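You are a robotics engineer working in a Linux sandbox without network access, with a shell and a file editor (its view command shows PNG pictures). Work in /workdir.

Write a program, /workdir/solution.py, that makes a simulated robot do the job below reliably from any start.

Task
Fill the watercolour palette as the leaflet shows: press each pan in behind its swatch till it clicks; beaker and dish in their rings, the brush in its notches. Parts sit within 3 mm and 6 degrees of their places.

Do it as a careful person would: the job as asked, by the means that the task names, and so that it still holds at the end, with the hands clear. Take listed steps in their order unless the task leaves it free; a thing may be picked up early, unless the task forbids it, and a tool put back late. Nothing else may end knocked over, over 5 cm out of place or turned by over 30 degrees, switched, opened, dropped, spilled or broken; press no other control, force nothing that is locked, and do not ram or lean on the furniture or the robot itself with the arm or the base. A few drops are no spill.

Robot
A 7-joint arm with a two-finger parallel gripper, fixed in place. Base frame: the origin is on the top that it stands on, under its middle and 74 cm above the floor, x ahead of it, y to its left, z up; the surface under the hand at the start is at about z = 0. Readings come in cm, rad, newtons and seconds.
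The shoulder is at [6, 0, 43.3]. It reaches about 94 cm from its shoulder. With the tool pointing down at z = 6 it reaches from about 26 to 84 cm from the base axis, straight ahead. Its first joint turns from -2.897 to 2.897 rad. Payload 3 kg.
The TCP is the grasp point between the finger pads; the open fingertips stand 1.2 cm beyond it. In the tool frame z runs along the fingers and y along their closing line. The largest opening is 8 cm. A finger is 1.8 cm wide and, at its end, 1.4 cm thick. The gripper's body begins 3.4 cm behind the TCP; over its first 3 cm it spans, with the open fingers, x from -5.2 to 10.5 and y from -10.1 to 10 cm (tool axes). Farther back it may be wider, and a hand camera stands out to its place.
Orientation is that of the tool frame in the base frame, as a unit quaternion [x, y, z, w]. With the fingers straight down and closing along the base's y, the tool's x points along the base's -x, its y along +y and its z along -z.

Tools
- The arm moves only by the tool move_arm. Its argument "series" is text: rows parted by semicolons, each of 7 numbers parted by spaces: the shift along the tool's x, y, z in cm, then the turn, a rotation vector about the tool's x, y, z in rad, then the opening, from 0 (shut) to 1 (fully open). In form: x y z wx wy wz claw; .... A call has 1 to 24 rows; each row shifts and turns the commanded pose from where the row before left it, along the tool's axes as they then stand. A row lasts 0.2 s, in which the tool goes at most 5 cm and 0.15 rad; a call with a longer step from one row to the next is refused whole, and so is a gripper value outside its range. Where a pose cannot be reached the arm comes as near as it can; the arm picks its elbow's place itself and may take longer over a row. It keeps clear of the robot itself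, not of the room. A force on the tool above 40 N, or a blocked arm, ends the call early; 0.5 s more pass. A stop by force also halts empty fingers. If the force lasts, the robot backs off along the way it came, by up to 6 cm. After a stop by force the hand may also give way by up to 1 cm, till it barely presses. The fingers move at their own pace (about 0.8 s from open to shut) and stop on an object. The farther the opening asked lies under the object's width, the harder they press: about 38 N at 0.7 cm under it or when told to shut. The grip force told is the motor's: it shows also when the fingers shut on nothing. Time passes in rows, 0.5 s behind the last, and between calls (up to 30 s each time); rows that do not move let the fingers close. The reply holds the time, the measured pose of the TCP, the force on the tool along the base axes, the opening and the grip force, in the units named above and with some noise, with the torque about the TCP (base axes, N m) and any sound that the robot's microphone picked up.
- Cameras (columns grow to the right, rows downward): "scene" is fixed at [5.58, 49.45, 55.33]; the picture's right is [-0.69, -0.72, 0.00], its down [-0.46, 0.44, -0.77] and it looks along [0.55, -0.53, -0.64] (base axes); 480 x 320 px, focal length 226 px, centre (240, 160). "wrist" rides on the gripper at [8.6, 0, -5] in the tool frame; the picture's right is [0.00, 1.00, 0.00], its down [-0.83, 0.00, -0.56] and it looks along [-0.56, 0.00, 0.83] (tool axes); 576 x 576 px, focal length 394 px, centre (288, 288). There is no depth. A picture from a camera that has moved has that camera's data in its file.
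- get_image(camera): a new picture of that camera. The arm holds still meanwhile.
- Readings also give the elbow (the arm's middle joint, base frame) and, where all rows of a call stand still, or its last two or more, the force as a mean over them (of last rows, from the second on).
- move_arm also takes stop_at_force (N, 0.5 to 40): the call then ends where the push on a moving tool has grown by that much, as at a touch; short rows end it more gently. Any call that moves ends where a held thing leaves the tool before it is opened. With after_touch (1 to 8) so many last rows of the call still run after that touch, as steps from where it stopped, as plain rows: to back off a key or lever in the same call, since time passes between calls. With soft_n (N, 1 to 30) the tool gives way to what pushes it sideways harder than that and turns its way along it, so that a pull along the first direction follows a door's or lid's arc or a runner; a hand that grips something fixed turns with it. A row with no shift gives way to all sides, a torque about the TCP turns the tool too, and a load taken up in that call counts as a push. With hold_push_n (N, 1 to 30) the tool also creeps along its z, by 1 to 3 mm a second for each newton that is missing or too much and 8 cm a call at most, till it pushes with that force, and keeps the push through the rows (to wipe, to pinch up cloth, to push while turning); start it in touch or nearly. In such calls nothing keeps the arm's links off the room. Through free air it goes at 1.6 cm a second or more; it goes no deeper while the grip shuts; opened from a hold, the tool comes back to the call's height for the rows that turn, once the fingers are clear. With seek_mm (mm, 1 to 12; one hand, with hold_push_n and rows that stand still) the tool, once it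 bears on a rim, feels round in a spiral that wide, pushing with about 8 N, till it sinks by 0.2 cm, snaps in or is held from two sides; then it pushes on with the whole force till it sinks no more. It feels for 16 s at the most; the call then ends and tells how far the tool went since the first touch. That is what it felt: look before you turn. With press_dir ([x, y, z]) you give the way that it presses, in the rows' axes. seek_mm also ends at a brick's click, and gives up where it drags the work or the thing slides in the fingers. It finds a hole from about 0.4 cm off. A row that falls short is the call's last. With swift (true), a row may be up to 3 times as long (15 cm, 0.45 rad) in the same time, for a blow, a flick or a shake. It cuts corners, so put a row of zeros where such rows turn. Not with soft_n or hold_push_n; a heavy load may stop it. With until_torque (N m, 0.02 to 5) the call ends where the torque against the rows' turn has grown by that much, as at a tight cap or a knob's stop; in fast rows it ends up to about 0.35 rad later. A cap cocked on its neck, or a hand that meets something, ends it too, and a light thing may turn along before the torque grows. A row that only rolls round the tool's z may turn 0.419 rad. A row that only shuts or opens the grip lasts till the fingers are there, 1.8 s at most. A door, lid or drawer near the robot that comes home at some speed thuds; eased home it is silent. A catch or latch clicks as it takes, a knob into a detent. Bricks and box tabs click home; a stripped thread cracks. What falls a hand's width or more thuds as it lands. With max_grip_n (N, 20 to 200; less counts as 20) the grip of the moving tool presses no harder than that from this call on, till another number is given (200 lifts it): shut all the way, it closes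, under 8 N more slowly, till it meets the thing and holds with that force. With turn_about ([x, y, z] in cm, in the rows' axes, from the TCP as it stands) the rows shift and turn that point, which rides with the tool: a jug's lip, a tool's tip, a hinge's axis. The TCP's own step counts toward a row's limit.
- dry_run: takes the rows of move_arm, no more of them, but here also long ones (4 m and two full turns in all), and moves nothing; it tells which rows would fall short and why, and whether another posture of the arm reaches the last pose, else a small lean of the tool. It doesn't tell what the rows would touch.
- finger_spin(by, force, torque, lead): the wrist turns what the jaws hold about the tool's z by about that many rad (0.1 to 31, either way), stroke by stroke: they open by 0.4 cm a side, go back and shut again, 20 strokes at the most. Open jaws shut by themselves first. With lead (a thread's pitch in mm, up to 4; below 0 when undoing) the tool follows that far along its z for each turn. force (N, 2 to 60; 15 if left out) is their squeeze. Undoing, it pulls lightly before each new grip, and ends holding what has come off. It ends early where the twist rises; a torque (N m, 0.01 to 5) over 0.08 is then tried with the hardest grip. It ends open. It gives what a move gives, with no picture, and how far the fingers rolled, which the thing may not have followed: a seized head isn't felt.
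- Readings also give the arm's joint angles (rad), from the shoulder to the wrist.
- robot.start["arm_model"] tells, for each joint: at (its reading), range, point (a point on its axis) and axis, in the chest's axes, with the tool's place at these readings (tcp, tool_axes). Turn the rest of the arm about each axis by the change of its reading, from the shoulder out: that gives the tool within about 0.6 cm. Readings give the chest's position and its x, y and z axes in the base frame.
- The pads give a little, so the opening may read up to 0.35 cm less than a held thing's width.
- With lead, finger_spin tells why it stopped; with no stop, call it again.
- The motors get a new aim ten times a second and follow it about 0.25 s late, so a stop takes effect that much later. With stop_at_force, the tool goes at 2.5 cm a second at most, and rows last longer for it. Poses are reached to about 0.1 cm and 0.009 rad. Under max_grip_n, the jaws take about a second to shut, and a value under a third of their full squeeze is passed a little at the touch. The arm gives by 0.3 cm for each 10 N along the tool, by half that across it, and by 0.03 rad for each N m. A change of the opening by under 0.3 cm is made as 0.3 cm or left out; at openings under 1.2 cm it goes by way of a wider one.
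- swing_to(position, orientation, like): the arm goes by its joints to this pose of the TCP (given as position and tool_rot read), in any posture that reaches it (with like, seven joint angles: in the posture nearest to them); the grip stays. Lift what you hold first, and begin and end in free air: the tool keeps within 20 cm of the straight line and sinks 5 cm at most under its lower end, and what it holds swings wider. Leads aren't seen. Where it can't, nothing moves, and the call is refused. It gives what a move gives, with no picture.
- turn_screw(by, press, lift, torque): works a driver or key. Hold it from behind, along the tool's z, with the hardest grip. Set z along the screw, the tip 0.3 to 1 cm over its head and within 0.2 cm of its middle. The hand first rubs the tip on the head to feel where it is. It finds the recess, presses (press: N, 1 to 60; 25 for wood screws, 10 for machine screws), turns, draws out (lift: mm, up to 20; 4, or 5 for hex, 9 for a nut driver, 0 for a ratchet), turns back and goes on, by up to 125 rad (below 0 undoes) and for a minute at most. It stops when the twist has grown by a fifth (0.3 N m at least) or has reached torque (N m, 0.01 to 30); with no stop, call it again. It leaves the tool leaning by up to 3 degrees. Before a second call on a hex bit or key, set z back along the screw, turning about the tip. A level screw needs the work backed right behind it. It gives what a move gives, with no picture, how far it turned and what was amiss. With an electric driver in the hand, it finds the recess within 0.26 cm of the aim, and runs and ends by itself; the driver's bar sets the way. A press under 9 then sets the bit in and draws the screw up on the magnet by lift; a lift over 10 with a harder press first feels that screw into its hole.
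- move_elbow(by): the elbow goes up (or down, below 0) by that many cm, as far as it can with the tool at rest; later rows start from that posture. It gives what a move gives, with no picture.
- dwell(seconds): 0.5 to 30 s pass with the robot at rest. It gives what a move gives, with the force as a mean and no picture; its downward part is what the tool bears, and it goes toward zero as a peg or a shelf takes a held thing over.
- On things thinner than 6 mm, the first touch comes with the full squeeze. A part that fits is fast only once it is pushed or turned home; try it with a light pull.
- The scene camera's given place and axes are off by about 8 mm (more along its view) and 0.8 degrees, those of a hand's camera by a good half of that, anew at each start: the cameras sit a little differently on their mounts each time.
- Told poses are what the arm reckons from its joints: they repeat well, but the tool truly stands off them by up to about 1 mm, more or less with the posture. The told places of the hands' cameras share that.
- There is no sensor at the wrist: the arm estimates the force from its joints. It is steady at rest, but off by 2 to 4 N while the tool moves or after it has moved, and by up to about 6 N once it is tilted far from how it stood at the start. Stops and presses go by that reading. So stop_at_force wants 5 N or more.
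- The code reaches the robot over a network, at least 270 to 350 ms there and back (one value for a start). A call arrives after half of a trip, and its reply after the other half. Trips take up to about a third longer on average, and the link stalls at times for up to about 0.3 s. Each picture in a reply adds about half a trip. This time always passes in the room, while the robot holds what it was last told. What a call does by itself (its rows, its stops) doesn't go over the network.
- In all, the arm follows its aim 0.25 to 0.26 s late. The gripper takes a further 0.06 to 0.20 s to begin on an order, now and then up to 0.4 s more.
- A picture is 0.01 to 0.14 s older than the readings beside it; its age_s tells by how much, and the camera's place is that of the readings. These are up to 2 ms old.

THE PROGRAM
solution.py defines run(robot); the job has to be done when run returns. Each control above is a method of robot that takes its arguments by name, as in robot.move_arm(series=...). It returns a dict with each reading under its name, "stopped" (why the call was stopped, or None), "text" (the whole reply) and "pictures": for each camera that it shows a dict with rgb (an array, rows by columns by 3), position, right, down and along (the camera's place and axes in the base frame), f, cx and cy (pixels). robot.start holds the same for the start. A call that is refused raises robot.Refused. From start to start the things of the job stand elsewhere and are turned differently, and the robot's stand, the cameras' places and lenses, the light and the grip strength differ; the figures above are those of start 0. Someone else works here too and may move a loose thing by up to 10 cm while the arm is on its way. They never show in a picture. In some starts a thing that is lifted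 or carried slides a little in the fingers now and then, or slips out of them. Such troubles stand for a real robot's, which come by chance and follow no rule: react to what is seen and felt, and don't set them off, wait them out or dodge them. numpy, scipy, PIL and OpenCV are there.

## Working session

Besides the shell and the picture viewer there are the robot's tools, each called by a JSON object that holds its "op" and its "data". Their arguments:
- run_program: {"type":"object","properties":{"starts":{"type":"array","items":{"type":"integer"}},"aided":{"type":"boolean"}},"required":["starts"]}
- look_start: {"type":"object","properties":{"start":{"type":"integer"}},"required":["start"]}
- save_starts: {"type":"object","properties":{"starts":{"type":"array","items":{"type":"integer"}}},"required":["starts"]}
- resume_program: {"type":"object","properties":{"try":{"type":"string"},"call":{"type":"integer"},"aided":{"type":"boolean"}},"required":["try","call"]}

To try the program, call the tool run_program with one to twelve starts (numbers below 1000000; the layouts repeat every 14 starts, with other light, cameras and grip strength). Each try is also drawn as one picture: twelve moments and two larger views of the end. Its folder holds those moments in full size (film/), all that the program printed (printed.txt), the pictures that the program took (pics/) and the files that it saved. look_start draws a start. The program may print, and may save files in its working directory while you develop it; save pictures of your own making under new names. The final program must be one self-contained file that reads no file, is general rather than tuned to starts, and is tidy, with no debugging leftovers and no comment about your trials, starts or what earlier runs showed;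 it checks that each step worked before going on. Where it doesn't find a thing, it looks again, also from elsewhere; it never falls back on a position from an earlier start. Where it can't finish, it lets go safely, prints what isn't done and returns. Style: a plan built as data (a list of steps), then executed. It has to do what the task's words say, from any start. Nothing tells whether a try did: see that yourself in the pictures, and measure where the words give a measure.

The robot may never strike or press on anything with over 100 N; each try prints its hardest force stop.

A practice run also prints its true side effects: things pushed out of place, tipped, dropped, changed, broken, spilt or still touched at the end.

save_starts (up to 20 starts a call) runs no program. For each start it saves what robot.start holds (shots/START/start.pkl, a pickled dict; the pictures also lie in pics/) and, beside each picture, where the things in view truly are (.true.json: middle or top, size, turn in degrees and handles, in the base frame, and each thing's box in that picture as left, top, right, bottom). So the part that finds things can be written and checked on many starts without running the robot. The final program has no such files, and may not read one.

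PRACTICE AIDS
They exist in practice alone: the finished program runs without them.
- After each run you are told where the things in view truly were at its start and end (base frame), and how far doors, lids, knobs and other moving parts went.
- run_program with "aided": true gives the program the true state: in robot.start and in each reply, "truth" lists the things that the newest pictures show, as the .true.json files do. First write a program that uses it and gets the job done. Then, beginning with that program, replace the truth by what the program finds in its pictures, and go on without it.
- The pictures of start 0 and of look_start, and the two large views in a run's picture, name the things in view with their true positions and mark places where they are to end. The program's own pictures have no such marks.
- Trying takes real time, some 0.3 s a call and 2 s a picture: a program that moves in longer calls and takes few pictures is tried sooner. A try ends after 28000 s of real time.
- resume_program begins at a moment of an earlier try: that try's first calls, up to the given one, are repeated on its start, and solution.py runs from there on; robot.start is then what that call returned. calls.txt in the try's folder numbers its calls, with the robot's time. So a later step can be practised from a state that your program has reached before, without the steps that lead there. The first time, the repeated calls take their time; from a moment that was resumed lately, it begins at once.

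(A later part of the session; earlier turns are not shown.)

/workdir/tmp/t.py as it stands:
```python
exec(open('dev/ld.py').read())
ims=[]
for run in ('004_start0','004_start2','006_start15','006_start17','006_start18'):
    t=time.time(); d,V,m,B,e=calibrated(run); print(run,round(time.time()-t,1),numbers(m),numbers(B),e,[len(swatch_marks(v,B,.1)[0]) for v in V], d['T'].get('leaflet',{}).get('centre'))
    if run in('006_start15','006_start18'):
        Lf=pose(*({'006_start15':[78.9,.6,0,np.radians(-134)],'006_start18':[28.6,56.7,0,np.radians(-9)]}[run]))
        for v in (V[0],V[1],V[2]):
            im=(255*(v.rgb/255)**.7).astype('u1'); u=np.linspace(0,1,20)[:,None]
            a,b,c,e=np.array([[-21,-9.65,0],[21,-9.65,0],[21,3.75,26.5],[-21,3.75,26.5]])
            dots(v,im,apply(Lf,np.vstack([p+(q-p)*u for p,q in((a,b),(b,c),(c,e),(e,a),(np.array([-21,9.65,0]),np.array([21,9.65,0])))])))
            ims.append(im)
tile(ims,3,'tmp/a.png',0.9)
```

```bash
cd /workdir && ls && wc -l src/*.py && cat dev/build.sh
```

```text
dev
pics
runs
shots
solution.py
src
start0
tmp
   32 src/10_head.py
  112 src/20_geom.py
  117 src/25_kit.py
  238 src/30_view.py
  189 src/40_fit.py
  149 src/50_arm.py
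  253 src/60_plan.py
  343 src/80_job.py
 1433 total
#!/bin/bash
# build.sh [tails...]
cd /workdir; cat src/[0-9]*.py > solution.py
for t in "$@"; do cat dev/tail_$t.py >> solution.py; done
python -c "import ast;ast.parse(open('solution.py').read())" && wc -l solution.py
```

```bash
cd /workdir && cat src/10_head.py src/20_geom.py src/25_kit.py src/30_view.py
```

```text
"""Fill the watercolour palette: twelve pans, the beaker, the dish and the brush.

The wrist camera finds the board, is calibrated on its swatches and then finds the loose
things.  Each step of PLAN fetches one thing, measures how it sits in the fingers, sets it
into its place and checks the result.  Lengths are in cm, angles in rad.
"""
import itertools
from dataclasses import dataclass, field

import cv2
import numpy as np
from scipy.ndimage import map_coordinates
from scipy.optimize import least_squares, linear_sum_assignment
from scipy.spatial.transform import Rotation

# ---------------------------------------------------------------------------------------
# The kit.  Board frame: origin in the middle of its top, x toward the rings, y to the back.
# ---------------------------------------------------------------------------------------

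PAINTS = {
    "yellow": (232, 180, 55), "orange": (230, 90, 20), "red": (197, 20, 8),
    "pink": (225, 120, 145), "purple": (115, 70, 148), "blue": (42, 78, 157),
    "teal": (32, 140, 130), "green": (55, 132, 25), "brown": (124, 62, 30),
    "black": (56, 45, 41), "grey": (162, 154, 148), "white": (226, 216, 203),
}
WOOD = (163, 124, 85)
BOARD_TOP = 1.8
PITCH = 2.9
COLUMNS = -3.95 + PITCH * (np.arange(6) - 2.5)
BAYS = np.array([(x, y, 0.0) for y in (5.5, -1.5) for x in COLUMNS])
SWATCHES = BAYS - (0.0, 3.26, 0.0)
SWATCH_HALF = (1.09, 0.76)


# ---------------------------------------------------------------------------------------
# Geometry.  Poses are 4 x 4 matrices; most helpers also take stacks of them.
# ---------------------------------------------------------------------------------------

FINGERS_DOWN = np.diag([-1.0, 1.0, -1.0, 1.0])


def wrap(angle, period=2 * np.pi):
    return (angle + period / 2) % period - period / 2


def pose(x=0.0, y=0.0, z=0.0, yaw=0.0, pitch=0.0, roll=0.0):
    """A shift and a turn; a positive pitch lifts the x axis."""
    x, y, z, yaw, pitch, roll = np.broadcast_arrays(x, y, z, yaw, pitch, roll)
    cy, sy, cp, sp, cr, sr = (f(a) for a in (yaw, -pitch, roll) for f in (np.cos, np.sin))
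    zero = np.zeros(x.shape)
    cells = [cy * cp, cy * sp * sr - sy * cr, cy * sp * cr + sy * sr, x,
             sy * cp, sy * sp * sr + cy * cr, sy * sp * cr - cy * sr, y,
             -sp, cp * sr, cp * cr, z,
             zero, zero, zero, zero + 1]
    return np.stack(cells, -1).reshape(x.shape + (4, 4))


def numbers(T):
    """The six arguments of pose() that give T."""
    return np.stack([T[..., 0, 3], T[..., 1, 3], T[..., 2, 3],
                     np.arctan2(T[..., 1, 0], T[..., 0, 0]),
                     np.arcsin(np.clip(T[..., 2, 0], -1, 1)),
                     np.arctan2(T[..., 2, 1], T[..., 2, 2])], -1)


def frame(axes, origin):
    T = np.eye(4)
    T[:3, :3], T[:3, 3] = Rotation.from_matrix(axes).as_matrix(), origin
    return T


def apply(T, points):
    """Points (n, 3) under a pose or a stack of poses."""
    return np.asarray(points, float) @ np.swapaxes(T[..., :3, :3], -1, -2) + T[..., None, :3, 3]


def inv(T):
    return np.linalg.inv(T)


def unit(vectors):
    return vectors / (np.linalg.norm(vectors, axis=-1, keepdims=True) + 1e-12)


def grid(*axes):
    return np.array(list(itertools.product(*axes)), float)


def steps(half, step):
    """Values from -half to half, zero among them."""
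    n = int(round(half / step))
    return np.arange(-n, n + 1) * step


def circle(radius, z, n=36):
    a = np.linspace(0, 2 * np.pi, n, endpoint=False)
    return np.c_[radius * np.cos(a), radius * np.sin(a), np.full(n, z)]


def rectangle(half_x, half_y, z, along_x, along_y):
    """Points on the four sides of a level rectangle, at the given places along them."""
    return np.array([(x, s * half_y, z) for s in (-1, 1) for x in along_x]
                    + [(s * half_x, y, z) for s in (-1, 1) for y in along_y])


def box(x, y, z):
    """A box between the given limits, as the matrix that maps the cube -1..1 onto it."""
    limits = np.array([x, y, z], float)
    return pose(*limits.mean(1)) @ np.diag([*np.ptp(limits, axis=1) / 2, 1.0])


def drum(radius, z):
    """Four boxes that together make an upright octagon."""
    side = radius * np.tan(np.pi / 8)
    return pose(yaw=np.arange(4) * np.pi / 4) @ box((-radius, radius), (-side, side), z)


def gaps(a, b):
    """How far apart boxes are at least, pair by pair; below zero where they overlap."""
    edges = np.swapaxes(np.concatenate([a[:, :3, :3], b[:, :3, :3]], 2), 1, 2)
    crosses = np.cross(edges[:, :3, None], edges[:, None, 3:]).reshape(-1, 9, 3)
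    axes = np.concatenate([edges, crosses + 1e-9], 1)
    axes /= np.linalg.norm(axes, axis=2, keepdims=True)
    apart = np.abs(axes @ (a - b)[:, :3, 3:])[..., 0]
    return (apart - np.abs(axes @ np.swapaxes(edges, 1, 2)).sum(2)).max(1)


def clearance(bodies, obstacles, enough=3.0):
    """For each body (n, boxes, 4, 4) its least gap to the obstacles."""
    parts = bodies.reshape(-1, 4, 4)
    reach = np.abs(parts[:, None, :3, :3]).sum(-1) + np.abs(obstacles[:, :3, :3]).sum(-1)
    near = np.abs(parts[:, None, :3, 3] - obstacles[:, :3, 3]) < reach + enough
    i, j = np.nonzero(near.all(-1))
    least = np.full(len(bodies), enough)
    np.minimum.at(least, i // bodies.shape[1], gaps(parts[i], obstacles[j]))
    return least


def behind(eye, points, boxes):
    """Whether the line from the eye to each point passes through one of the boxes."""
    start, end = (apply(inv(boxes), p) for p in ([eye], points))
    low, high = ((side - start) / (end - start + 1e-9) for side in (-1, 1))
    enter, leave = np.minimum(low, high).max(-1), np.maximum(low, high).min(-1)
    return ((enter < leave) & (enter < 1) & (leave > 0)).any(0)


# ---------------------------------------------------------------------------------------
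# The things, each in a frame about its middle
# ---------------------------------------------------------------------------------------

def wireframe(section, profile, creases, spacing):
    """Points on the edges of a body with the cross-section section(r, z) at each r and z of a profile.

    A point comes with the direction of its edge and the normals of the two faces that meet there.
    A crease shows wherever one of them is turned to the eye, any other edge only in the outline.
    """
    rings = np.array([section(r, z) for r, z in profile])
    ahead = np.roll(rings, -1, 1)
    normals = unit(np.cross((ahead - rings)[:-1] + (ahead - rings)[1:], np.diff(rings + ahead, axis=0)))
    lines = [(rings[k, i], ahead[k, i], normals[k - 1, i], normals[k, i], True)
             for k in creases for i in range(rings.shape[1])]
    lines += [(rings[k, i], rings[k + 1, i], normals[k, i - 1], normals[k, i], False)
              for k, i in np.ndindex(normals.shape[:2]) if normals[k, i - 1] @ normals[k, i] < 0.999]
    points = [(a + share * (b - a), unit(b - a), *faces)
              for a, b, *faces in lines
              for share in np.linspace(0, 1, 2 * int(np.linalg.norm(b - a) / spacing) + 3)[1::2]]
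    return [np.array(column) for column in zip(*points)]


def vessel_wires(section, radius, foot, half_height, wall, spacing):
    h = half_height
    return wireframe(section, ((0, -h), (foot, -h), (radius, h), (radius - wall, h), (0, h)), (1, 2, 3), spacing)


def pan_section(r, z):
    x, y, cut = r, r + 0.55, max(0.01, r - 0.88)
    half = np.array([(x, cut - y, z), (x, y - cut, z), (x - cut, y, z), (cut - x, y, z)])
    return np.vstack([half, half * (-1, -1, 1)])


def brush_section(r, x):
    return circle(r, x, 12)[:, (2, 0, 1)]


@dataclass(eq=False)
class Shape:
    half: tuple
    turns: np.ndarray  # those that leave it the same
    heights: tuple  # of the fingertips over its foot, in a grasp
    wires: list
    patch: np.ndarray  # points over which its own colour shows
    faces: tuple  # that it can lie on, of those that are alike only one
    round: bool = False

    @property
    def solid(self):
        x, y, z = self.half
        return drum(x, (-z, z)) if self.round else box((-x, x), (-y, y), (-z, z))[None]


ANY_TURN = pose(yaw=np.radians(np.arange(0, 360, 15)))
BRUSH_PROFILE = ((0, -9.2), (0.25, -9.15), (0.53, -8), (0.66, -6.3), (0.66, 3.85), (0.66, 5.95), (0.66, 6.9),
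                 (0.44, 8.0), (0.06, 9.1))
PAN = Shape((1.05, 1.6, 0.7), pose(yaw=[0, np.pi]), (0.62, 0.27),
            vessel_wires(pan_section, 1.05, 1.0, 0.68, 0.16, 0.45), grid((-0.4, 0.4), (-0.9, 0, 0.9), [0]), (0, 1, 3, 5))
BEAKER = Shape((2.25, 2.25, 2.6), ANY_TURN, (2.6, 0.6),
               vessel_wires(circle, 2.24, 2.21, 2.6, 0.3, 0.7), circle(1.3, 0, 8), (0, 1, 5), round=True)
DISH = Shape((2.75, 2.75, 1.0), ANY_TURN, (0.72, 0.3),
             vessel_wires(circle, 2.77, 2.7, 1.0, 0.33, 0.7), circle(1.5, 0, 8), (0, 1, 5), round=True)
BRUSH = Shape((9.1, 0.6, 0.6), pose(yaw=[0]), (-0.2, 0.2),
              wireframe(brush_section, BRUSH_PROFILE, (1, 4, 5), 0.8), grid(range(-8, 4), [0], [0]), (0,))
# Where the brush differs from what is next to it: a channel, points that are high in it, and low ones.
BRUSH_MARKS = [("red", *(grid(np.arange(-7.5, 3.5, 1.5), (-y, y), [z]) for y, z in ((0.3, 0.3), (1.2, 0)))),
               ("red", *(grid(x, (-0.2, 0, 0.2), [0.3]) for x in ((-8.4, 3.1), (-10, 4.6)))),
               ("white", *(grid((6.6, 7.2, 7.8), (-y, y), [0]) for y in (1.2, 0.15))),
               ("white", *(grid([x], steps(0.3, 0.15), [0.5]) for x in (5.2, 6.7)))]

# How a thing can lie: upright, on one of its sides or ends, or upside down.
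FACES = pose(pitch=np.pi * np.array([0, 0.5, -0.5, 0, 0, 1]), roll=np.pi * np.array([0, 0, 0, 0.5, -0.5, 0]))
QUARTER_TURNS = np.array([0, 1, 1, 1, 1, 2])

BOARD_SOLID = np.array(
    [box((-14.5, 14.5), (-10, 10), (-BOARD_TOP, 0))]
    + [box((-12.7, 4.8), (y - 2.05, y + 2.05), (0, 0.4)) for y in (5.5, -1.5)]
    + [box((x - 0.5, x + 0.5), (-9.7, -5.9), (0, 1.8)) for x in (-5, 3)]
    + [*pose(9.8, 5.8) @ drum(2.82, (0, 1.15)), *pose(9.8, -1.8) @ drum(3.27, (0, 0.47))])
REST_FLOOR = 1.3
FLOORS = (0, 0.9, BOARD_TOP, 2.6, 3.3)
REST_SOLID = np.array([box((-6.1, 4.9), (-2, 2), (-1.9, -1.2))]
                      + [box((x - 0.5, x + 0.5), (-1.8, 1.8), (-1.9, 0.4)) for x in (-4.6, 3.4)])
# The leaflet's frame: origin in the middle of its lower edge, y up the sheet.
LEAFLET_SIZE = (42.0, 29.7)
LEAFLET_LEAN = 1.103
LEAFLET_SOLID = np.array([box((-21, 21), (0, 29.7), (-8, 0)),
                          pose(roll=-LEAFLET_LEAN) @ box((-21, 21), (11, 19.5), (0, 20))])


@dataclass(eq=False)
class Thing:
    """A part of the kit: its place in the board frame, and where it was last seen."""
    name: str
    shape: Shape
    colour: tuple
    place: np.ndarray
    pose: np.ndarray = None
    done: bool = False


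def resting(T):
    """The frame of a thing turned so that z points up, and the number of the face it lies on."""
    face = np.argmax((T @ inv(FACES))[:, 2, 2])
    return T @ inv(FACES[face]), face


def alike(shape, a, b, tolerance):
    """Whether two poses of a shape are much the same."""
    return np.abs(a @ shape.turns - b).max((1, 2)).min() < tolerance


class Trouble(Exception):
    """Something did not go as meant."""


# ---------------------------------------------------------------------------------------
# Pictures
# ---------------------------------------------------------------------------------------

def finger_blocks(opening):
    """Corner points of the tip and the shank of both fingers, in the tool frame."""
    w = opening / 2
    tip = grid((-0.8, 0.8), (w + 0.15, w + 1.46), (-0.7, 1.15))
    shank = np.vstack([grid((-1.0, 1.0), (w + 0.5, w + 1.6), (-0.5,)),
                       grid((-1.1, 1.1), (w + 1.3, w + 3.0), (-2.3, -3.6))])
    return [block * (1, side, 1) for block in (tip, shank) for side in (-1, 1)]


def sample(image, pixels):
    """The image's values at the pixels, and zero outside it."""
    flat = np.clip(pixels, -9, 9999).astype(np.float32).reshape(-1, 2)
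    padded = np.pad(flat, ((0, 1024 - len(flat) % 1024), (0, 0))).reshape(-1, 1024, 2)
    values = cv2.remap(image, padded, None, cv2.INTER_LINEAR).reshape((-1,) + image.shape[2:])
    return values[:len(flat)].reshape(pixels.shape[:-1] + image.shape[2:])


def told_camera(picture):
    return frame(np.transpose([picture[k] for k in ("right", "down", "along")]), picture["position"])


class View:
    """A wrist picture, with the camera's pose and what the fingers and other screens hide."""

    def __init__(self, picture, in_tool, opening, mount, screens):
        self.rgb = picture["rgb"].astype(np.float32)
        self.f, self.centre = picture["f"], np.array([picture["cx"], picture["cy"]]) - 0.5
        self.told = told_camera(picture)
        self.tool, self.opening, self.screens = self.told @ inv(in_tool), opening, screens
        self.channels = {}
        self.remount(mount)

    def remount(self, mount):
        """Take up a new estimate of how the camera sits on its mount."""
        self.camera = self.told @ mount
        rows, columns = self.rgb.shape[:2]
        pixels = grid(range(2, rows, 4), range(2, columns, 4))[:, ::-1]
        far = apply(self.camera, 100 * np.c_[(pixels - self.centre) / self.f, np.ones(len(pixels))])
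        hidden = cv2.resize(np.uint8(behind(self.eye, far, self.screens)).reshape(rows // 4, -1), (columns, rows))
        for block in finger_blocks(self.opening):
            corners = self.project(apply(self.tool, block)).round().astype(np.int32)
            cv2.fillConvexPoly(hidden, cv2.convexHull(corners), 1)
        self.clear = np.float32(1 - cv2.dilate(hidden, np.ones((7, 7), np.uint8)))

    @property
    def eye(self):
        return self.camera[:3, 3]

    def project(self, points, camera=None):
        camera = self.camera if camera is None else camera
        local = (points - camera[:3, 3]) @ camera[:3, :3]
        return local[..., :2] / np.maximum(local[..., 2:], 0.01) * self.f + self.centre

    def pixel_size(self, point):
        return np.linalg.norm(point - self.eye) / self.f

    def read(self, image, points):
        return sample(image, self.project(points))

    def sees(self, points):
        return self.read(self.clear, points) > 0.99

    def channel(self, name):
        """A picture in which one kind of surface is bright, whatever the light."""
        if name not in self.channels:
            r, g, b = np.moveaxis(np.log(cv2.GaussianBlur(self.rgb, (0, 0), 0.6) + 25), -1, 0)
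            self.channels[name] = {"white": np.minimum(np.minimum(r, g), b), "blue": b - r,
                                   "red": r - g, "cool": (g + b) / 2 - r}[name]
        return self.channels[name]

    def edges(self, blur):
        """Edge strength, evened out between light and shade, as a vector at twice the edge's angle."""
        if blur not in self.channels:
            if blur:
                self.channels[blur] = cv2.GaussianBlur(self.edges(0), (0, 0), blur)
            else:
                colours = np.log(cv2.GaussianBlur(self.rgb, (0, 0), 0.7) + 15) @ np.float32(2 * np.eye(3) - 1 / 3)
                gx, gy = (cv2.Sobel(colours, -1, order, 1 - order) / 8 for order in (1, 0))
                field = np.dstack([(gy * gy - gx * gx).mean(-1), -2 * (gx * gy).mean(-1)])
                slope = np.linalg.norm(field, axis=2, keepdims=True) ** 0.5 + 1e-6
                self.channels[0] = field / slope / (cv2.dilate(slope, np.ones((5, 5), np.uint8))[..., None] + 0.04)
        return self.channels[blur]

    def overlay(self, wires, poses, slack):
        """For each pose, how many points of a wireframe lie on edges, give or take slack, and how many show."""
        points, directions, left, right, crease = wires
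        local = np.float32(inv(self.camera) @ poses)
        eyes = -(local[:, None, :3, 3] @ local[:, :3, :3])[:, 0]
        left, right = (eyes @ normals.T > (points * normals).sum(1) for normals in (left, right))
        k, i = np.nonzero((left ^ right) | left & crease)
        at = (np.float32(points) @ np.swapaxes(local[:, :3, :3], 1, 2) + local[:, None, :3, 3])[k, i]
        along = (np.float32(directions) @ np.swapaxes(local[:, :3, :3], 1, 2))[k, i]
        dx, dy = (along[:, :2] * at[:, 2:] - at[:, :2] * along[:, 2:]).T
        uv = at[:, :2] / np.maximum(at[:, 2:], 0.01) * self.f + self.centre
        blur = slack * self.f / np.median(np.linalg.norm(eyes, axis=1))
        a, b = sample(self.edges(slack and 2 ** round(np.log2(blur))), uv).T
        shown = sample(self.clear, uv)
        on_edge = shown * (a * (dx * dx - dy * dy) + 2 * b * dx * dy) / (dx * dx + dy * dy + 1e-9)
        kind = 2 * k + (np.abs(directions[i, 0]) > 0.7)
        return np.array([np.bincount(kind, w, 2 * len(poses)).reshape(-1, 2) for w in (on_edge, shown)])


def level_grid(centre, half, step, z):
    """A square of points (rows, columns, 3) at height z."""
    x, y = np.meshgrid(centre[0] + steps(half, step), centre[1] + steps(half, step))
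    return np.stack([x, y, np.full(x.shape, z)], -1)


def peaks(image, spacing, least, most):
    """Rows and columns of the highest local maxima."""
    top = cv2.dilate(image, np.ones((spacing, spacing), np.uint8))
    rows, columns = np.nonzero((image == top) & (image > least))
    order = np.argsort(-image[rows, columns])[:most]
    return rows[order], columns[order]


def climb(score, start, step, rounds=4):
    """Maximise score(stack of poses) over the pose numbers that have a step, ever more finely."""
    moves = grid(*[(-s, 0, s) if s else (0,) for s in step])
    best = numbers(start)
    for _ in range(rounds):
        for _ in range(4):
            values = score(pose(*(best + moves).T))
            move = moves[np.argmax(values - 1e-9 * np.abs(moves).sum(1))]
            best = best + move
            if not move.any():
                break
        moves = moves / 2
    return pose(*best), values.max()


# ---------------------------------------------------------------------------------------
# The board
# ---------------------------------------------------------------------------------------

def spot_board(view):
    """The pose at which the row of colours matches the picture best, and how well."""
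    gaps = np.delete(SWATCHES, (5, 11), 0) + (PITCH / 2, 0, 0)
    points = np.vstack([SWATCHES, gaps])
    wanted = np.log(np.array(list(PAINTS.values()) + [PAINTS["white"]] * len(gaps)) + 25.0)
    colours = np.log(cv2.GaussianBlur(view.rgb, (0, 0), 1.0) + 25)
    stress = np.eye(3) - 0.2

    def score(poses):
        where = apply(poses, points)
        seen = view.sees(where)[..., None]
        count = seen.sum(1, keepdims=True) + 1e-6
        a, b = ((c - (c * seen).sum(1, keepdims=True) / count) @ stress * seen
                for c in (view.read(colours, where), wanted[None]))
        match = (a * b).sum((1, 2)) / np.sqrt((a * a).sum((1, 2)) * (b * b).sum((1, 2)) + 1e-6)
        return match * (count.ravel() > 0.7 * len(points))

    plane = level_grid(view.eye, 80, 0.3, BOARD_TOP)
    cool = view.read(view.channel("cool"), plane) * view.sees(plane)
    turns = pose(yaw=np.radians(np.arange(0, 360, 3)))
    guesses = [pose(*spot) @ turns @ pose(*-SWATCHES[k]) for k in (5, 6)
               for spot in plane[peaks(cv2.GaussianBlur(cool, (0, 0), 1.5), 7, 0.15, 30)]]
    if not guesses:
        return None, 0.0
    guesses = np.concatenate(guesses)
    return climb(score, guesses[np.argmax(score(guesses))], (0.3, 0.3, 0, 0.02, 0, 0), 3)


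def swatch_marks(view, board, slack):
    """The middles of the swatches in view: their numbers and their pixels."""
    white = view.channel("white")
    sides = ((-0.7, -0.35, 0, 0.35, 0.7), (-0.4, -0.2, 0, 0.2, 0.4))
    inner, outer = (rectangle(SWATCH_HALF[0] + d, SWATCH_HALF[1] + d, 0, *sides) for d in (-0.12, 0.12))
    inners, outers = (np.vstack([ring + s for s in SWATCHES[:11]]) for ring in (inner, outer))

    def contrast(poses):
        a, b = apply(poses, outers), apply(poses, inners)
        return ((view.read(white, a) - view.read(white, b)) * view.sees(a) * view.sees(b)).sum(-1)

    middle = apply(board, SWATCHES).mean(0)
    nearer = pose(*np.outer(steps(2 * slack, 0.4), (view.eye - middle) / np.linalg.norm(view.eye - middle)).T)
    shifts = (nearer[:, None] @ board @ pose(*grid(steps(slack, 0.1), steps(slack, 0.1)).T)).reshape(-1, 4, 4)
    board, _ = climb(contrast, shifts[np.argmax(contrast(shifts))], (0.06, 0.06, 0.15, 0.008, 0, 0), 2)
    offsets = steps(0.22, 0.02)
    ribs = np.stack([rectangle(SWATCH_HALF[0] + d, SWATCH_HALF[1] + d, 0, *sides) for d in offsets])
    found, pixels = [], []
    for k, middle in enumerate(SWATCHES[:11]):
        where = apply(board, ribs + middle)
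        if not view.sees(where).all():
            continue
        profile = np.exp(view.read(white, where)).reshape(len(offsets), 4, -1).mean(-1)
        slope = np.gradient(profile, axis=0)
        weight = np.maximum(slope - 0.5 * slope.max(0), 0) + 1e-9
        front, back, left, right = offsets @ weight / weight.sum(0)
        rise = (profile.max(0) - profile[0]) / profile.max(0)
        if rise.min() > 0.08 and max(abs(front + back), abs(left + right)) < 0.17:
            found.append(k)
            pixels.append(view.project(apply(board, [middle + ((right - left) / 2, (back - front) / 2, 0)]))[0])
    return np.array(found, int), np.reshape(pixels, (-1, 2))


def follow_board(view, board):
    """The pose of the board as the picture shows it, if enough of its swatches are in it."""
    found, pixels = swatch_marks(view, board, 0.4)

    def moved(v):
        return board @ pose(v[0], v[1], yaw=v[2])

    def cost(v):
        return np.r_[(view.project(apply(moved(v), SWATCHES[found])) - pixels).ravel(), v[2] / 0.01]

    return moved(least_squares(cost, np.zeros(3), loss="soft_l1").x) if len(found) >= 2 else board


def calibrate(views, boards):
    """The camera's offset on its mount, the board's pose and the error left in pixels.

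    Each view comes with the pose at which it shows the board before calibration.
    """
    def errors(v):
        mount, place = pose(*v[:6]), pose(*v[6:])
        return np.concatenate([(view.project(apply(place, SWATCHES[found]), view.told @ mount) - pixels).ravel()
                               for view, found, pixels in sightings])

    def cost(v):
        return np.r_[errors(v), v[:3] / 1.0, v[3:6] / 0.02, (v[8] - BOARD_TOP) / 0.05]

    fit = np.r_[np.zeros(6), numbers(boards[0])[:4]]
    for slack in (0.5, 0.2):
        sightings = [(view, *swatch_marks(view, board, slack)) for view, board in zip(views, boards)]
        if sum(len(found) >= 5 for _, found, _ in sightings) < 3:
            return np.eye(4), boards[0], np.inf
        fit = least_squares(cost, fit, loss="soft_l1", x_scale="jac").x
        boards = [pose(*fit[6:])] * len(views)
        for view in views:
            view.remount(pose(*fit[:6]))
    return pose(*fit[:6]), boards[0], np.sqrt(np.mean(errors(fit) ** 2))
```

```bash
cd /workdir && cat src/40_fit.py src/50_arm.py
```

```text
# ---------------------------------------------------------------------------------------
# Finding things in pictures
# ---------------------------------------------------------------------------------------

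def contrast(views, marks, poses):
    """How clearly, from -1 to 1, the first points of the marks outshine the second in their channels."""
    total, count = 0, 1
    for view, (channel, *points) in itertools.product(views, marks):
        a, b = (view.project(apply(poses, p)) for p in points)
        seen = sample(view.clear, a) * sample(view.clear, b)
        image = view.channel(channel)
        total += (seen * np.tanh(3 * (sample(image, a) - sample(image, b)))).sum(1)
        count += seen.sum(1)
    return total / count


def match(views, shape, poses, slack=0):
    """How well a shape fits the pictures at each pose, from 0 to about 0.7."""
    on_edges, shown = sum(view.overlay(shape.wires, poses, slack) for view in views)
    edges = 0.6 * on_edges.sum(1) / (shown.sum(1) + 4) + 0.4 * (on_edges / (shown + 2)).min(1)
    return 0.6 * edges + 0.4 * contrast(views, BRUSH_MARKS, poses) if shape is BRUSH else edges


def fit(views, shape, guess, spread, about=None, trust=0.02):
    """The best pose of a shape near a guess, and its match.

    The spread tells how far the guess may be off in each of the numbers of a pose, in the frame
    about; trust is the share of its match that a pose loses by lying that far off.
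    """
    about = pose(*guess[:3, 3]) if about is None else about
    spread, step = np.array(spread, float), np.repeat([0.2, 0.2 / max(shape.half)], 3)
    weights = trust * (spread > 0) / (spread + 1e-9) ** 2

    def score(moves, slack=0):
        return match(views, shape, about @ moves @ inv(about) @ guess, slack) / (1 + numbers(moves) ** 2 @ weights)

    moves = pose(*grid(*map(steps, spread, step)).T)
    starts = moves[np.argsort(-score(moves, 0.08))[:3]]
    move, value = max((climb(score, start, 0.4 * step * (spread > 0), 3) for start in starts), key=lambda r: r[1])
    return about @ move @ inv(about) @ guess, value


def showing(views, shape, T, screens):
    """The views in which most of the upper half of a thing is to be seen."""
    points = apply(T, shape.wires[0])
    points = points[points[:, 2] > T[2, 3]]
    return [view for view in views if np.mean(view.sees(points) & ~behind(view.eye, points, screens)) > 0.6]


def level_spread(shape, T, reach):
    """How far the guess of a pose may be off if the thing is known to lie at that height and tilt."""
    turn = 0 if shape.round and abs(T[2, 2]) > 0.99 else min(0.2, reach / max(shape.half))
    return reach, reach, 0, turn, 0, 0


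def tint(colour, ground=WOOD):
    """Hue (two numbers) and brightness of a colour, set against the ground it lies on."""
    logs = [np.log(np.asarray(c, np.float32) + 15) for c in (colour, ground)]
    hue, ground_hue = (h / (np.linalg.norm(h, axis=-1, keepdims=True) + 0.5) for h in map(np.diff, logs))
    brightness = logs[0].max(-1, keepdims=True) - logs[1].max(-1, keepdims=True)
    return np.concatenate([hue - ground_hue, np.tanh(brightness)], -1)


def tint_seen(view, shape, T):
    """The tint of the top of a thing."""
    top = pose(z=0.85 * np.abs(T[2, :3]) @ shape.half) @ T
    patch, ground = apply(top, shape.patch), circle(4.5, 0) + T[:3, 3] * (1, 1, 0)
    return tint(*(np.median(view.read(view.rgb, points)[view.sees(points) | ~view.sees(points).any()], 0)
                  for points in (patch, ground)))


def top_colour(thing, face):
    return PAINTS["white"] if thing.shape is PAN and face else thing.colour


def spot(view, things, face, floor, allowed, most):
    """The likeliest poses in a picture of things of one shape that lie on a face."""
    shape = things[0].shape
    height = np.abs(FACES[face, 2, :3]) @ shape.half
    plane = level_grid(view.eye, 60, 0.25, floor + 1.85 * height)
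    rgb = view.read(view.rgb, plane)
    tints = tint(cv2.GaussianBlur(rgb, (0, 0), 1), cv2.medianBlur(np.uint8(rgb), 45))
    wanted = tint([top_colour(thing, face) for thing in things])
    along = tints @ unit(wanted).T
    likely = (along > 0.25 * np.linalg.norm(wanted, axis=1)) & (along > 0.6 * np.linalg.norm(tints, axis=2)[..., None])
    likely = np.float32(likely.any(2) & view.sees(plane))
    cells = plane[cv2.dilate(likely, np.ones((3, 3), np.uint8)) > 0] - (0, 0, 0.85 * height)
    cells = cells[allowed(view.eye, cells)]
    step = level_spread(shape, FACES[face], 0.4)[3] or 2 * np.pi
    turns = pose(yaw=np.arange(0, np.pi if shape is PAN and QUARTER_TURNS[face] != 1 else 2 * np.pi, step)) @ FACES[face]
    patches = cells[:, None, None, :2] + apply(turns, shape.patch)[..., :2]
    covered = sample(likely, (patches - plane[0, 0, :2]) / 0.25).mean(-1)
    count = min(np.sum(covered > 0.5), 2 * 10 ** 7 // len(shape.wires[0]))
    i, j = np.unravel_index(np.argsort(-covered, None)[:count], covered.shape)
    poses, found = pose(*cells[i].T) @ turns[j], []
    if count:
        parts = np.array_split(poses, count // 4000 + 1)
        values = covered[i, j] ** 0.5 * np.concatenate([match([view], shape, part, 0.1) for part in parts])
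        while len(found) < most and values.max() > 0.1:
            found.append(poses[np.argmax(values)])
            values[np.linalg.norm((poses - found[-1])[:, :3, 3], axis=1) < 1.5] = 0
    return found


@dataclass(eq=False)
class Sighting:
    pose: np.ndarray
    score: float
    tint: np.ndarray

    def doubt(self, thing):
        """How little this looks like the thing; below zero it may well be it."""
        return np.linalg.norm(self.tint - tint(top_colour(thing, resting(self.pose)[1]))) - 4 * self.score + 0.9


def appraise(views, shape, guess, screens, reach=0.4):
    """What the views make of a guess, the near ones above all; None if they don't show its place."""
    views = showing(views, shape, guess, screens)
    if not views:
        return None
    T, _ = fit(views, shape, guess, level_spread(shape, guess, reach))
    fits = [fit([view], shape, T, level_spread(shape, T, 0.2)) for view in views]
    score = np.average([value for _, value in fits], weights=[view.pixel_size(T[:3, 3]) ** -2 for view in views])
    return Sighting(T, score, np.median([tint_seen(view, shape, own) for view, (own, _) in zip(views, fits)], 0))


def sightings(views, things, lies, allowed, screens):
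    """All that looks like one of some things of one shape, in one of the ways to lie (face and floor)."""
    shape = things[0].shape
    guesses = [fit([view], shape, T, level_spread(shape, T, 0.4))
               for view in views for face, floor in lies
               for T in spot(view, things, face, floor, allowed, 2 * len(things) + 1)
               if showing([view], shape, T, screens)]
    distinct, found = [], []
    for T, score in sorted(guesses, key=lambda guess: -guess[1]):
        if score > 0.25 and not any(alike(shape, T, other, 0.4) for other in distinct):
            distinct.append(T)
    appraised = filter(None, (appraise(views, shape, T, screens) for T in distinct))
    for sighting in sorted(appraised, key=lambda s: min(map(s.doubt, things))):
        solid = sighting.pose @ shape.solid
        if clearance(solid[None], np.concatenate([screens] + [s.pose @ shape.solid for s in found]))[0] > -0.4:
            found.append(sighting)
    return found


def tumbled(views, thing, point, screens):
    """The pose of a thing that has come to lie anyhow near a point, from close views of several sides."""
    shape = thing.shape

    def nearby(_, cells):
        return np.linalg.norm((cells - point)[:, :2], axis=1) < 1.2 * max(shape.half)

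    def evidence(T):
        """Edges that a pose explains count for it, those that it only claims against it."""
        on_edges, shown = sum(view.overlay(shape.wires, T[None], 0) for view in views).sum((1, 2))
        sighting = appraise(views, shape, T, screens, 0)
        return (on_edges / shown - 0.2) * shown ** 0.5 / shape.wires[0].size ** 0.5 - 0.1 * sighting.doubt(thing)

    poses = []
    for face in shape.faces:
        guesses = [T for view in views for floor in FLOORS for T in spot(view, [thing], face, floor, nearby, 2)]
        for T in sorted(guesses, key=lambda T: -match(views, shape, T[None], 0.1)[0])[:3]:
            T, _ = fit(views, shape, T, (0.4, 0.4, 0.4) + level_spread(shape, T, 0.2)[3:])
            flat = fit(views, shape, T, level_spread(shape, T, 0.2))
            lean = min(0.4, 0.8 / max(shape.half))
            leaning = fit(views, shape, T, (0.2, 0.2, 0.2, level_spread(shape, T, 0.2)[3], lean, lean))
            poses.append(leaning[0] if leaning[1] > 1.1 * flat[1] else flat[0])
    return max((T for T in poses if showing(views, shape, T, screens)), key=evidence, default=None)


def spot_leaflet(views, board):
    """The pose behind the board at which the border of a white sheet fits the pictures best."""
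    width, height = LEAFLET_SIZE
    border = [("white", *(rectangle(width / 2 + d, height / 2 + d, 0, steps(20, 2), steps(13, 2)) + (0, height / 2, 0)
                          for d in (-0.4, 0.4)))]

    def sheet(moves):
        return board @ pose(0, 17, -BOARD_TOP) @ moves @ pose(roll=LEAFLET_LEAN)

    def score(moves):
        return contrast(views, border, sheet(moves))

    moves = pose(*grid([0], steps(7, 0.5), [0], steps(0.3, 0.025)).T)
    moves = moves[np.argsort(-score(moves))[:12], None] @ pose(steps(14, 0.5))
    moves = moves.reshape(-1, 4, 4)
    move, value = climb(score, moves[np.argmax(score(moves))], (0.3, 0.3, 0, 0.012, 0, 0), 3)
    return sheet(move), value


# ---------------------------------------------------------------------------------------
# The arm
# ---------------------------------------------------------------------------------------

FINGERTIP = 1.22
FULL_OPENING = 8.0
SHOULDER = np.array([6.0, 0.0, 0.0])
FINGER_SOLID = np.array([box((-0.9, 0.9), (0, 1.46), (-0.7, FINGERTIP)),
                         box((-1.05, 1.05), (0.3, 2.3), (-1.6, -0.5)), box((-1.1, 1.1), (0.9, 3.0), (-3.6, -1.6))])
PALM_SOLID = np.array([box((-2.2, 2.2), (-8.5, 8.5), (-6, -3.4)), box((-2.4, 2.4), (-10.1, 10.1), (-11, -4.0)),
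                       box((-3.2, 3.2), (-7, 7), (-11, -5.5)), box((-5.2, 0), (-2, 2), (-11, -4.4)),
                       box((0, 10.6), (-2.6, 2.6), (-12, -6.0)), *drum(5.0, (-29, -11))])
STAND_SOLID = np.array([box((-19.5, 14.7), (-13.3, 21.4), (7, 10)), *drum(11, (0, 7)),
                        box((-9.5, 13.5), (-9, 9), (10, 24)), *pose(*SHOULDER) @ drum(7.5, (24, 50)),
                        box((-19.5, -12.5), (14, 21), (10, 90))])


def hand_solid(opening):
    """The boxes of the hand in the tool frame, for one opening or for several."""
    finger = pose(y=np.asarray(opening)[..., None] / 2) @ FINGER_SOLID
    palm = np.broadcast_to(PALM_SOLID, np.shape(opening) + PALM_SOLID.shape)
    return np.concatenate([palm, finger, pose(yaw=np.pi) @ finger], -3)


def polar(tool):
    """Radius, bearing and height of the TCP about the shoulder, and the hand's turn from there."""
    x, y, z, yaw, pitch, roll = np.moveaxis(numbers(pose(*-SHOULDER) @ tool @ FINGERS_DOWN), -1, 0)
    bearing = np.arctan2(y, x)
    turn = wrap(yaw - bearing - np.pi / 4) + np.pi / 4
    return np.stack([np.hypot(x, y), bearing, z, turn, pitch, roll], -1)


def from_polar(radius, bearing, z, turn=0.0, pitch=0.0, roll=0.0):
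    return pose(*SHOULDER, bearing) @ pose(radius, 0, z, turn, pitch, roll) @ FINGERS_DOWN


class Chain:
    """The arm's kinematics, from the model that the robot tells."""

    def __init__(self, start):
        model = start["arm_model"]
        chest = frame(np.transpose(start["chest axes"]), start["chest position"])
        self.zero = np.array(model["at"])
        self.low, self.high = np.transpose(model["range"]) + [[0.04], [-0.04]]
        self.points, self.axes = apply(chest, model["point"]), model["axis"] @ chest[:3, :3].T
        self.axes /= np.linalg.norm(self.axes, axis=1, keepdims=True)
        self.tool = chest @ frame(np.transpose(model["tool_axes"]), model["tcp"])
        self.limbs = np.array([self.limb(3, 4, 3, 7.5), self.limb(5, 6, 5, 5.5)])

    def limb(self, first, last, across, radius):
        """A box round the link between two joints."""
        along = self.points[last] - self.points[first]
        length = np.linalg.norm(along)
        axes = np.c_[along / length, self.axes[across], np.cross(along / length, self.axes[across])]
        return frame(axes, self.points[first]) @ box((-radius, length + 5), (-radius - 1, radius + 1), (-radius, radius))

    def links(self, joints):
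        """How each link has moved since the start (n, 7, 4, 4)."""
        turns = Rotation.from_rotvec(((joints - self.zero)[..., None] * self.axes).reshape(-1, 3))
        moved = np.tile(np.eye(4), (len(joints), 7, 1, 1))
        moved[..., :3, :3] = turns.as_matrix().reshape(-1, 7, 3, 3)
        moved[..., :3, 3] = self.points - (moved[..., :3, :3] @ self.points[..., None])[..., 0]
        for j in range(1, 7):
            moved[:, j] = moved[:, j - 1] @ moved[:, j]
        return moved

    def solid(self, joints, hand):
        """The boxes of forearm and wrist, and those given in the tool frame, in each posture."""
        links = self.links(joints)
        return np.concatenate([links[:, (3, 5)] @ self.limbs, links[:, 6:] @ self.tool @ hand], 1)

    def solve(self, tools):
        """Joint angles for tool poses, with the elbow up, and whether each is reached."""
        _, bearing, _, turn, _, _ = polar(tools).T
        joints = np.tile([0, 0.3, 0, 2.3, 0, 0.6, 0], (len(tools), 1))
        joints[:, 0], joints[:, 6] = bearing, -turn
        elbow_up = np.diag([0, 0, 1e-3, 0, 0, 0, 0])
        for _ in range(30):
            links = self.links(joints)
            now = links[:, 6] @ self.tool
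            axes = (links[..., :3, :3] @ self.axes[..., None])[..., 0]
            points = (links[..., :3, :3] @ self.points[..., None])[..., 0] + links[..., :3, 3]
            twist = Rotation.from_matrix(tools[:, :3, :3] @ np.swapaxes(now[:, :3, :3], 1, 2)).as_rotvec()
            error = np.c_[(tools - now)[:, :3, 3] / 30, twist]
            effects = np.concatenate([np.cross(axes, now[:, None, :3, 3] - points) / 30, axes], 2)
            for _ in range(2):
                normal = effects @ np.swapaxes(effects, 1, 2) + elbow_up + 3e-4 * np.eye(7)
                step = np.linalg.solve(normal, effects @ error[..., None] - (joints @ elbow_up)[..., None])[..., 0]
                effects[(joints <= self.low) & (step < 0) | (joints >= self.high) & (step > 0)] = 0
            step *= np.minimum(1, 0.35 / (np.abs(step).max(1, keepdims=True) + 1e-9))
            joints = np.clip(joints + step, self.low, self.high)
        return joints, (np.linalg.norm(error, axis=1) < 0.003) & (np.abs(joints[:, 2]) < 0.6)


class Arm:
    """The robot's controls, in terms of tool poses."""

    def __init__(self, robot):
        self.robot, self.chain = robot, Chain(robot.start)
        self.clicks = 0
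        self.note(robot.start)
        self.aim, self.opening = self.tool, min(self.width, FULL_OPENING)

    def note(self, reading):
        self.tool = frame(Rotation.from_quat(reading["tool_rot"]).as_matrix(), reading["position"])
        self.joints = np.array(reading["joint angles"])
        self.width, self.push = reading["grip_width"], reading["wrist_force"][2]
        self.stopped = reading["stopped"]
        self.clicks += reading["text"].count("snap") - reading["text"].count("pop")
        if self.stopped:
            self.aim = self.tool

    def rows(self, goal, pace):
        """The rows of a straight move from the commanded pose."""
        change = inv(self.aim) @ goal
        shift, turn = change[:3, 3], Rotation.from_matrix(change[:3, :3]).as_rotvec()
        n = int(max(np.linalg.norm(shift) / pace, np.linalg.norm(turn) / 0.1)) + 1
        shifts = Rotation.from_rotvec(np.outer(np.arange(n), -turn / n)).apply(shift / n)
        return [" ".join(f"{v:.4f}" for v in (*s, *turn / n, self.opening / FULL_OPENING)) for s in shifts]

    def slide(self, goal, opening=None, pace=2.0, **options):
        """Go straight to a pose, at pace cm a row, and tell whether the arm got through."""
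        if opening is not None:
            self.opening = min(opening, FULL_OPENING)
        rows, self.aim = self.rows(goal, pace), goal
        for i in range(0, len(rows), 24):
            self.note(self.robot.move_arm(series=";".join(rows[i:i + 24]), **options))
            if self.stopped:
                return False
        return True

    def grip(self, opening):
        self.slide(self.aim, opening)

    def reaches(self, goal):
        """Whether the straight way to a pose is in reach and clear of the robot itself."""
        return "fall short" not in self.robot.dry_run(series=";".join(self.rows(goal, 2.0)[:24]))["text"]

    def swing(self, goal, joints):
        try:
            reading = self.robot.swing_to(position=goal[:3, 3].tolist(), like=joints.tolist(),
                                          orientation=Rotation.from_matrix(goal[:3, :3]).as_quat().tolist())
        except self.robot.Refused as refusal:
            raise Trouble(f"the arm refused a move ({refusal})")
        self.aim = goal
        self.note(reading)
        return not self.stopped
```

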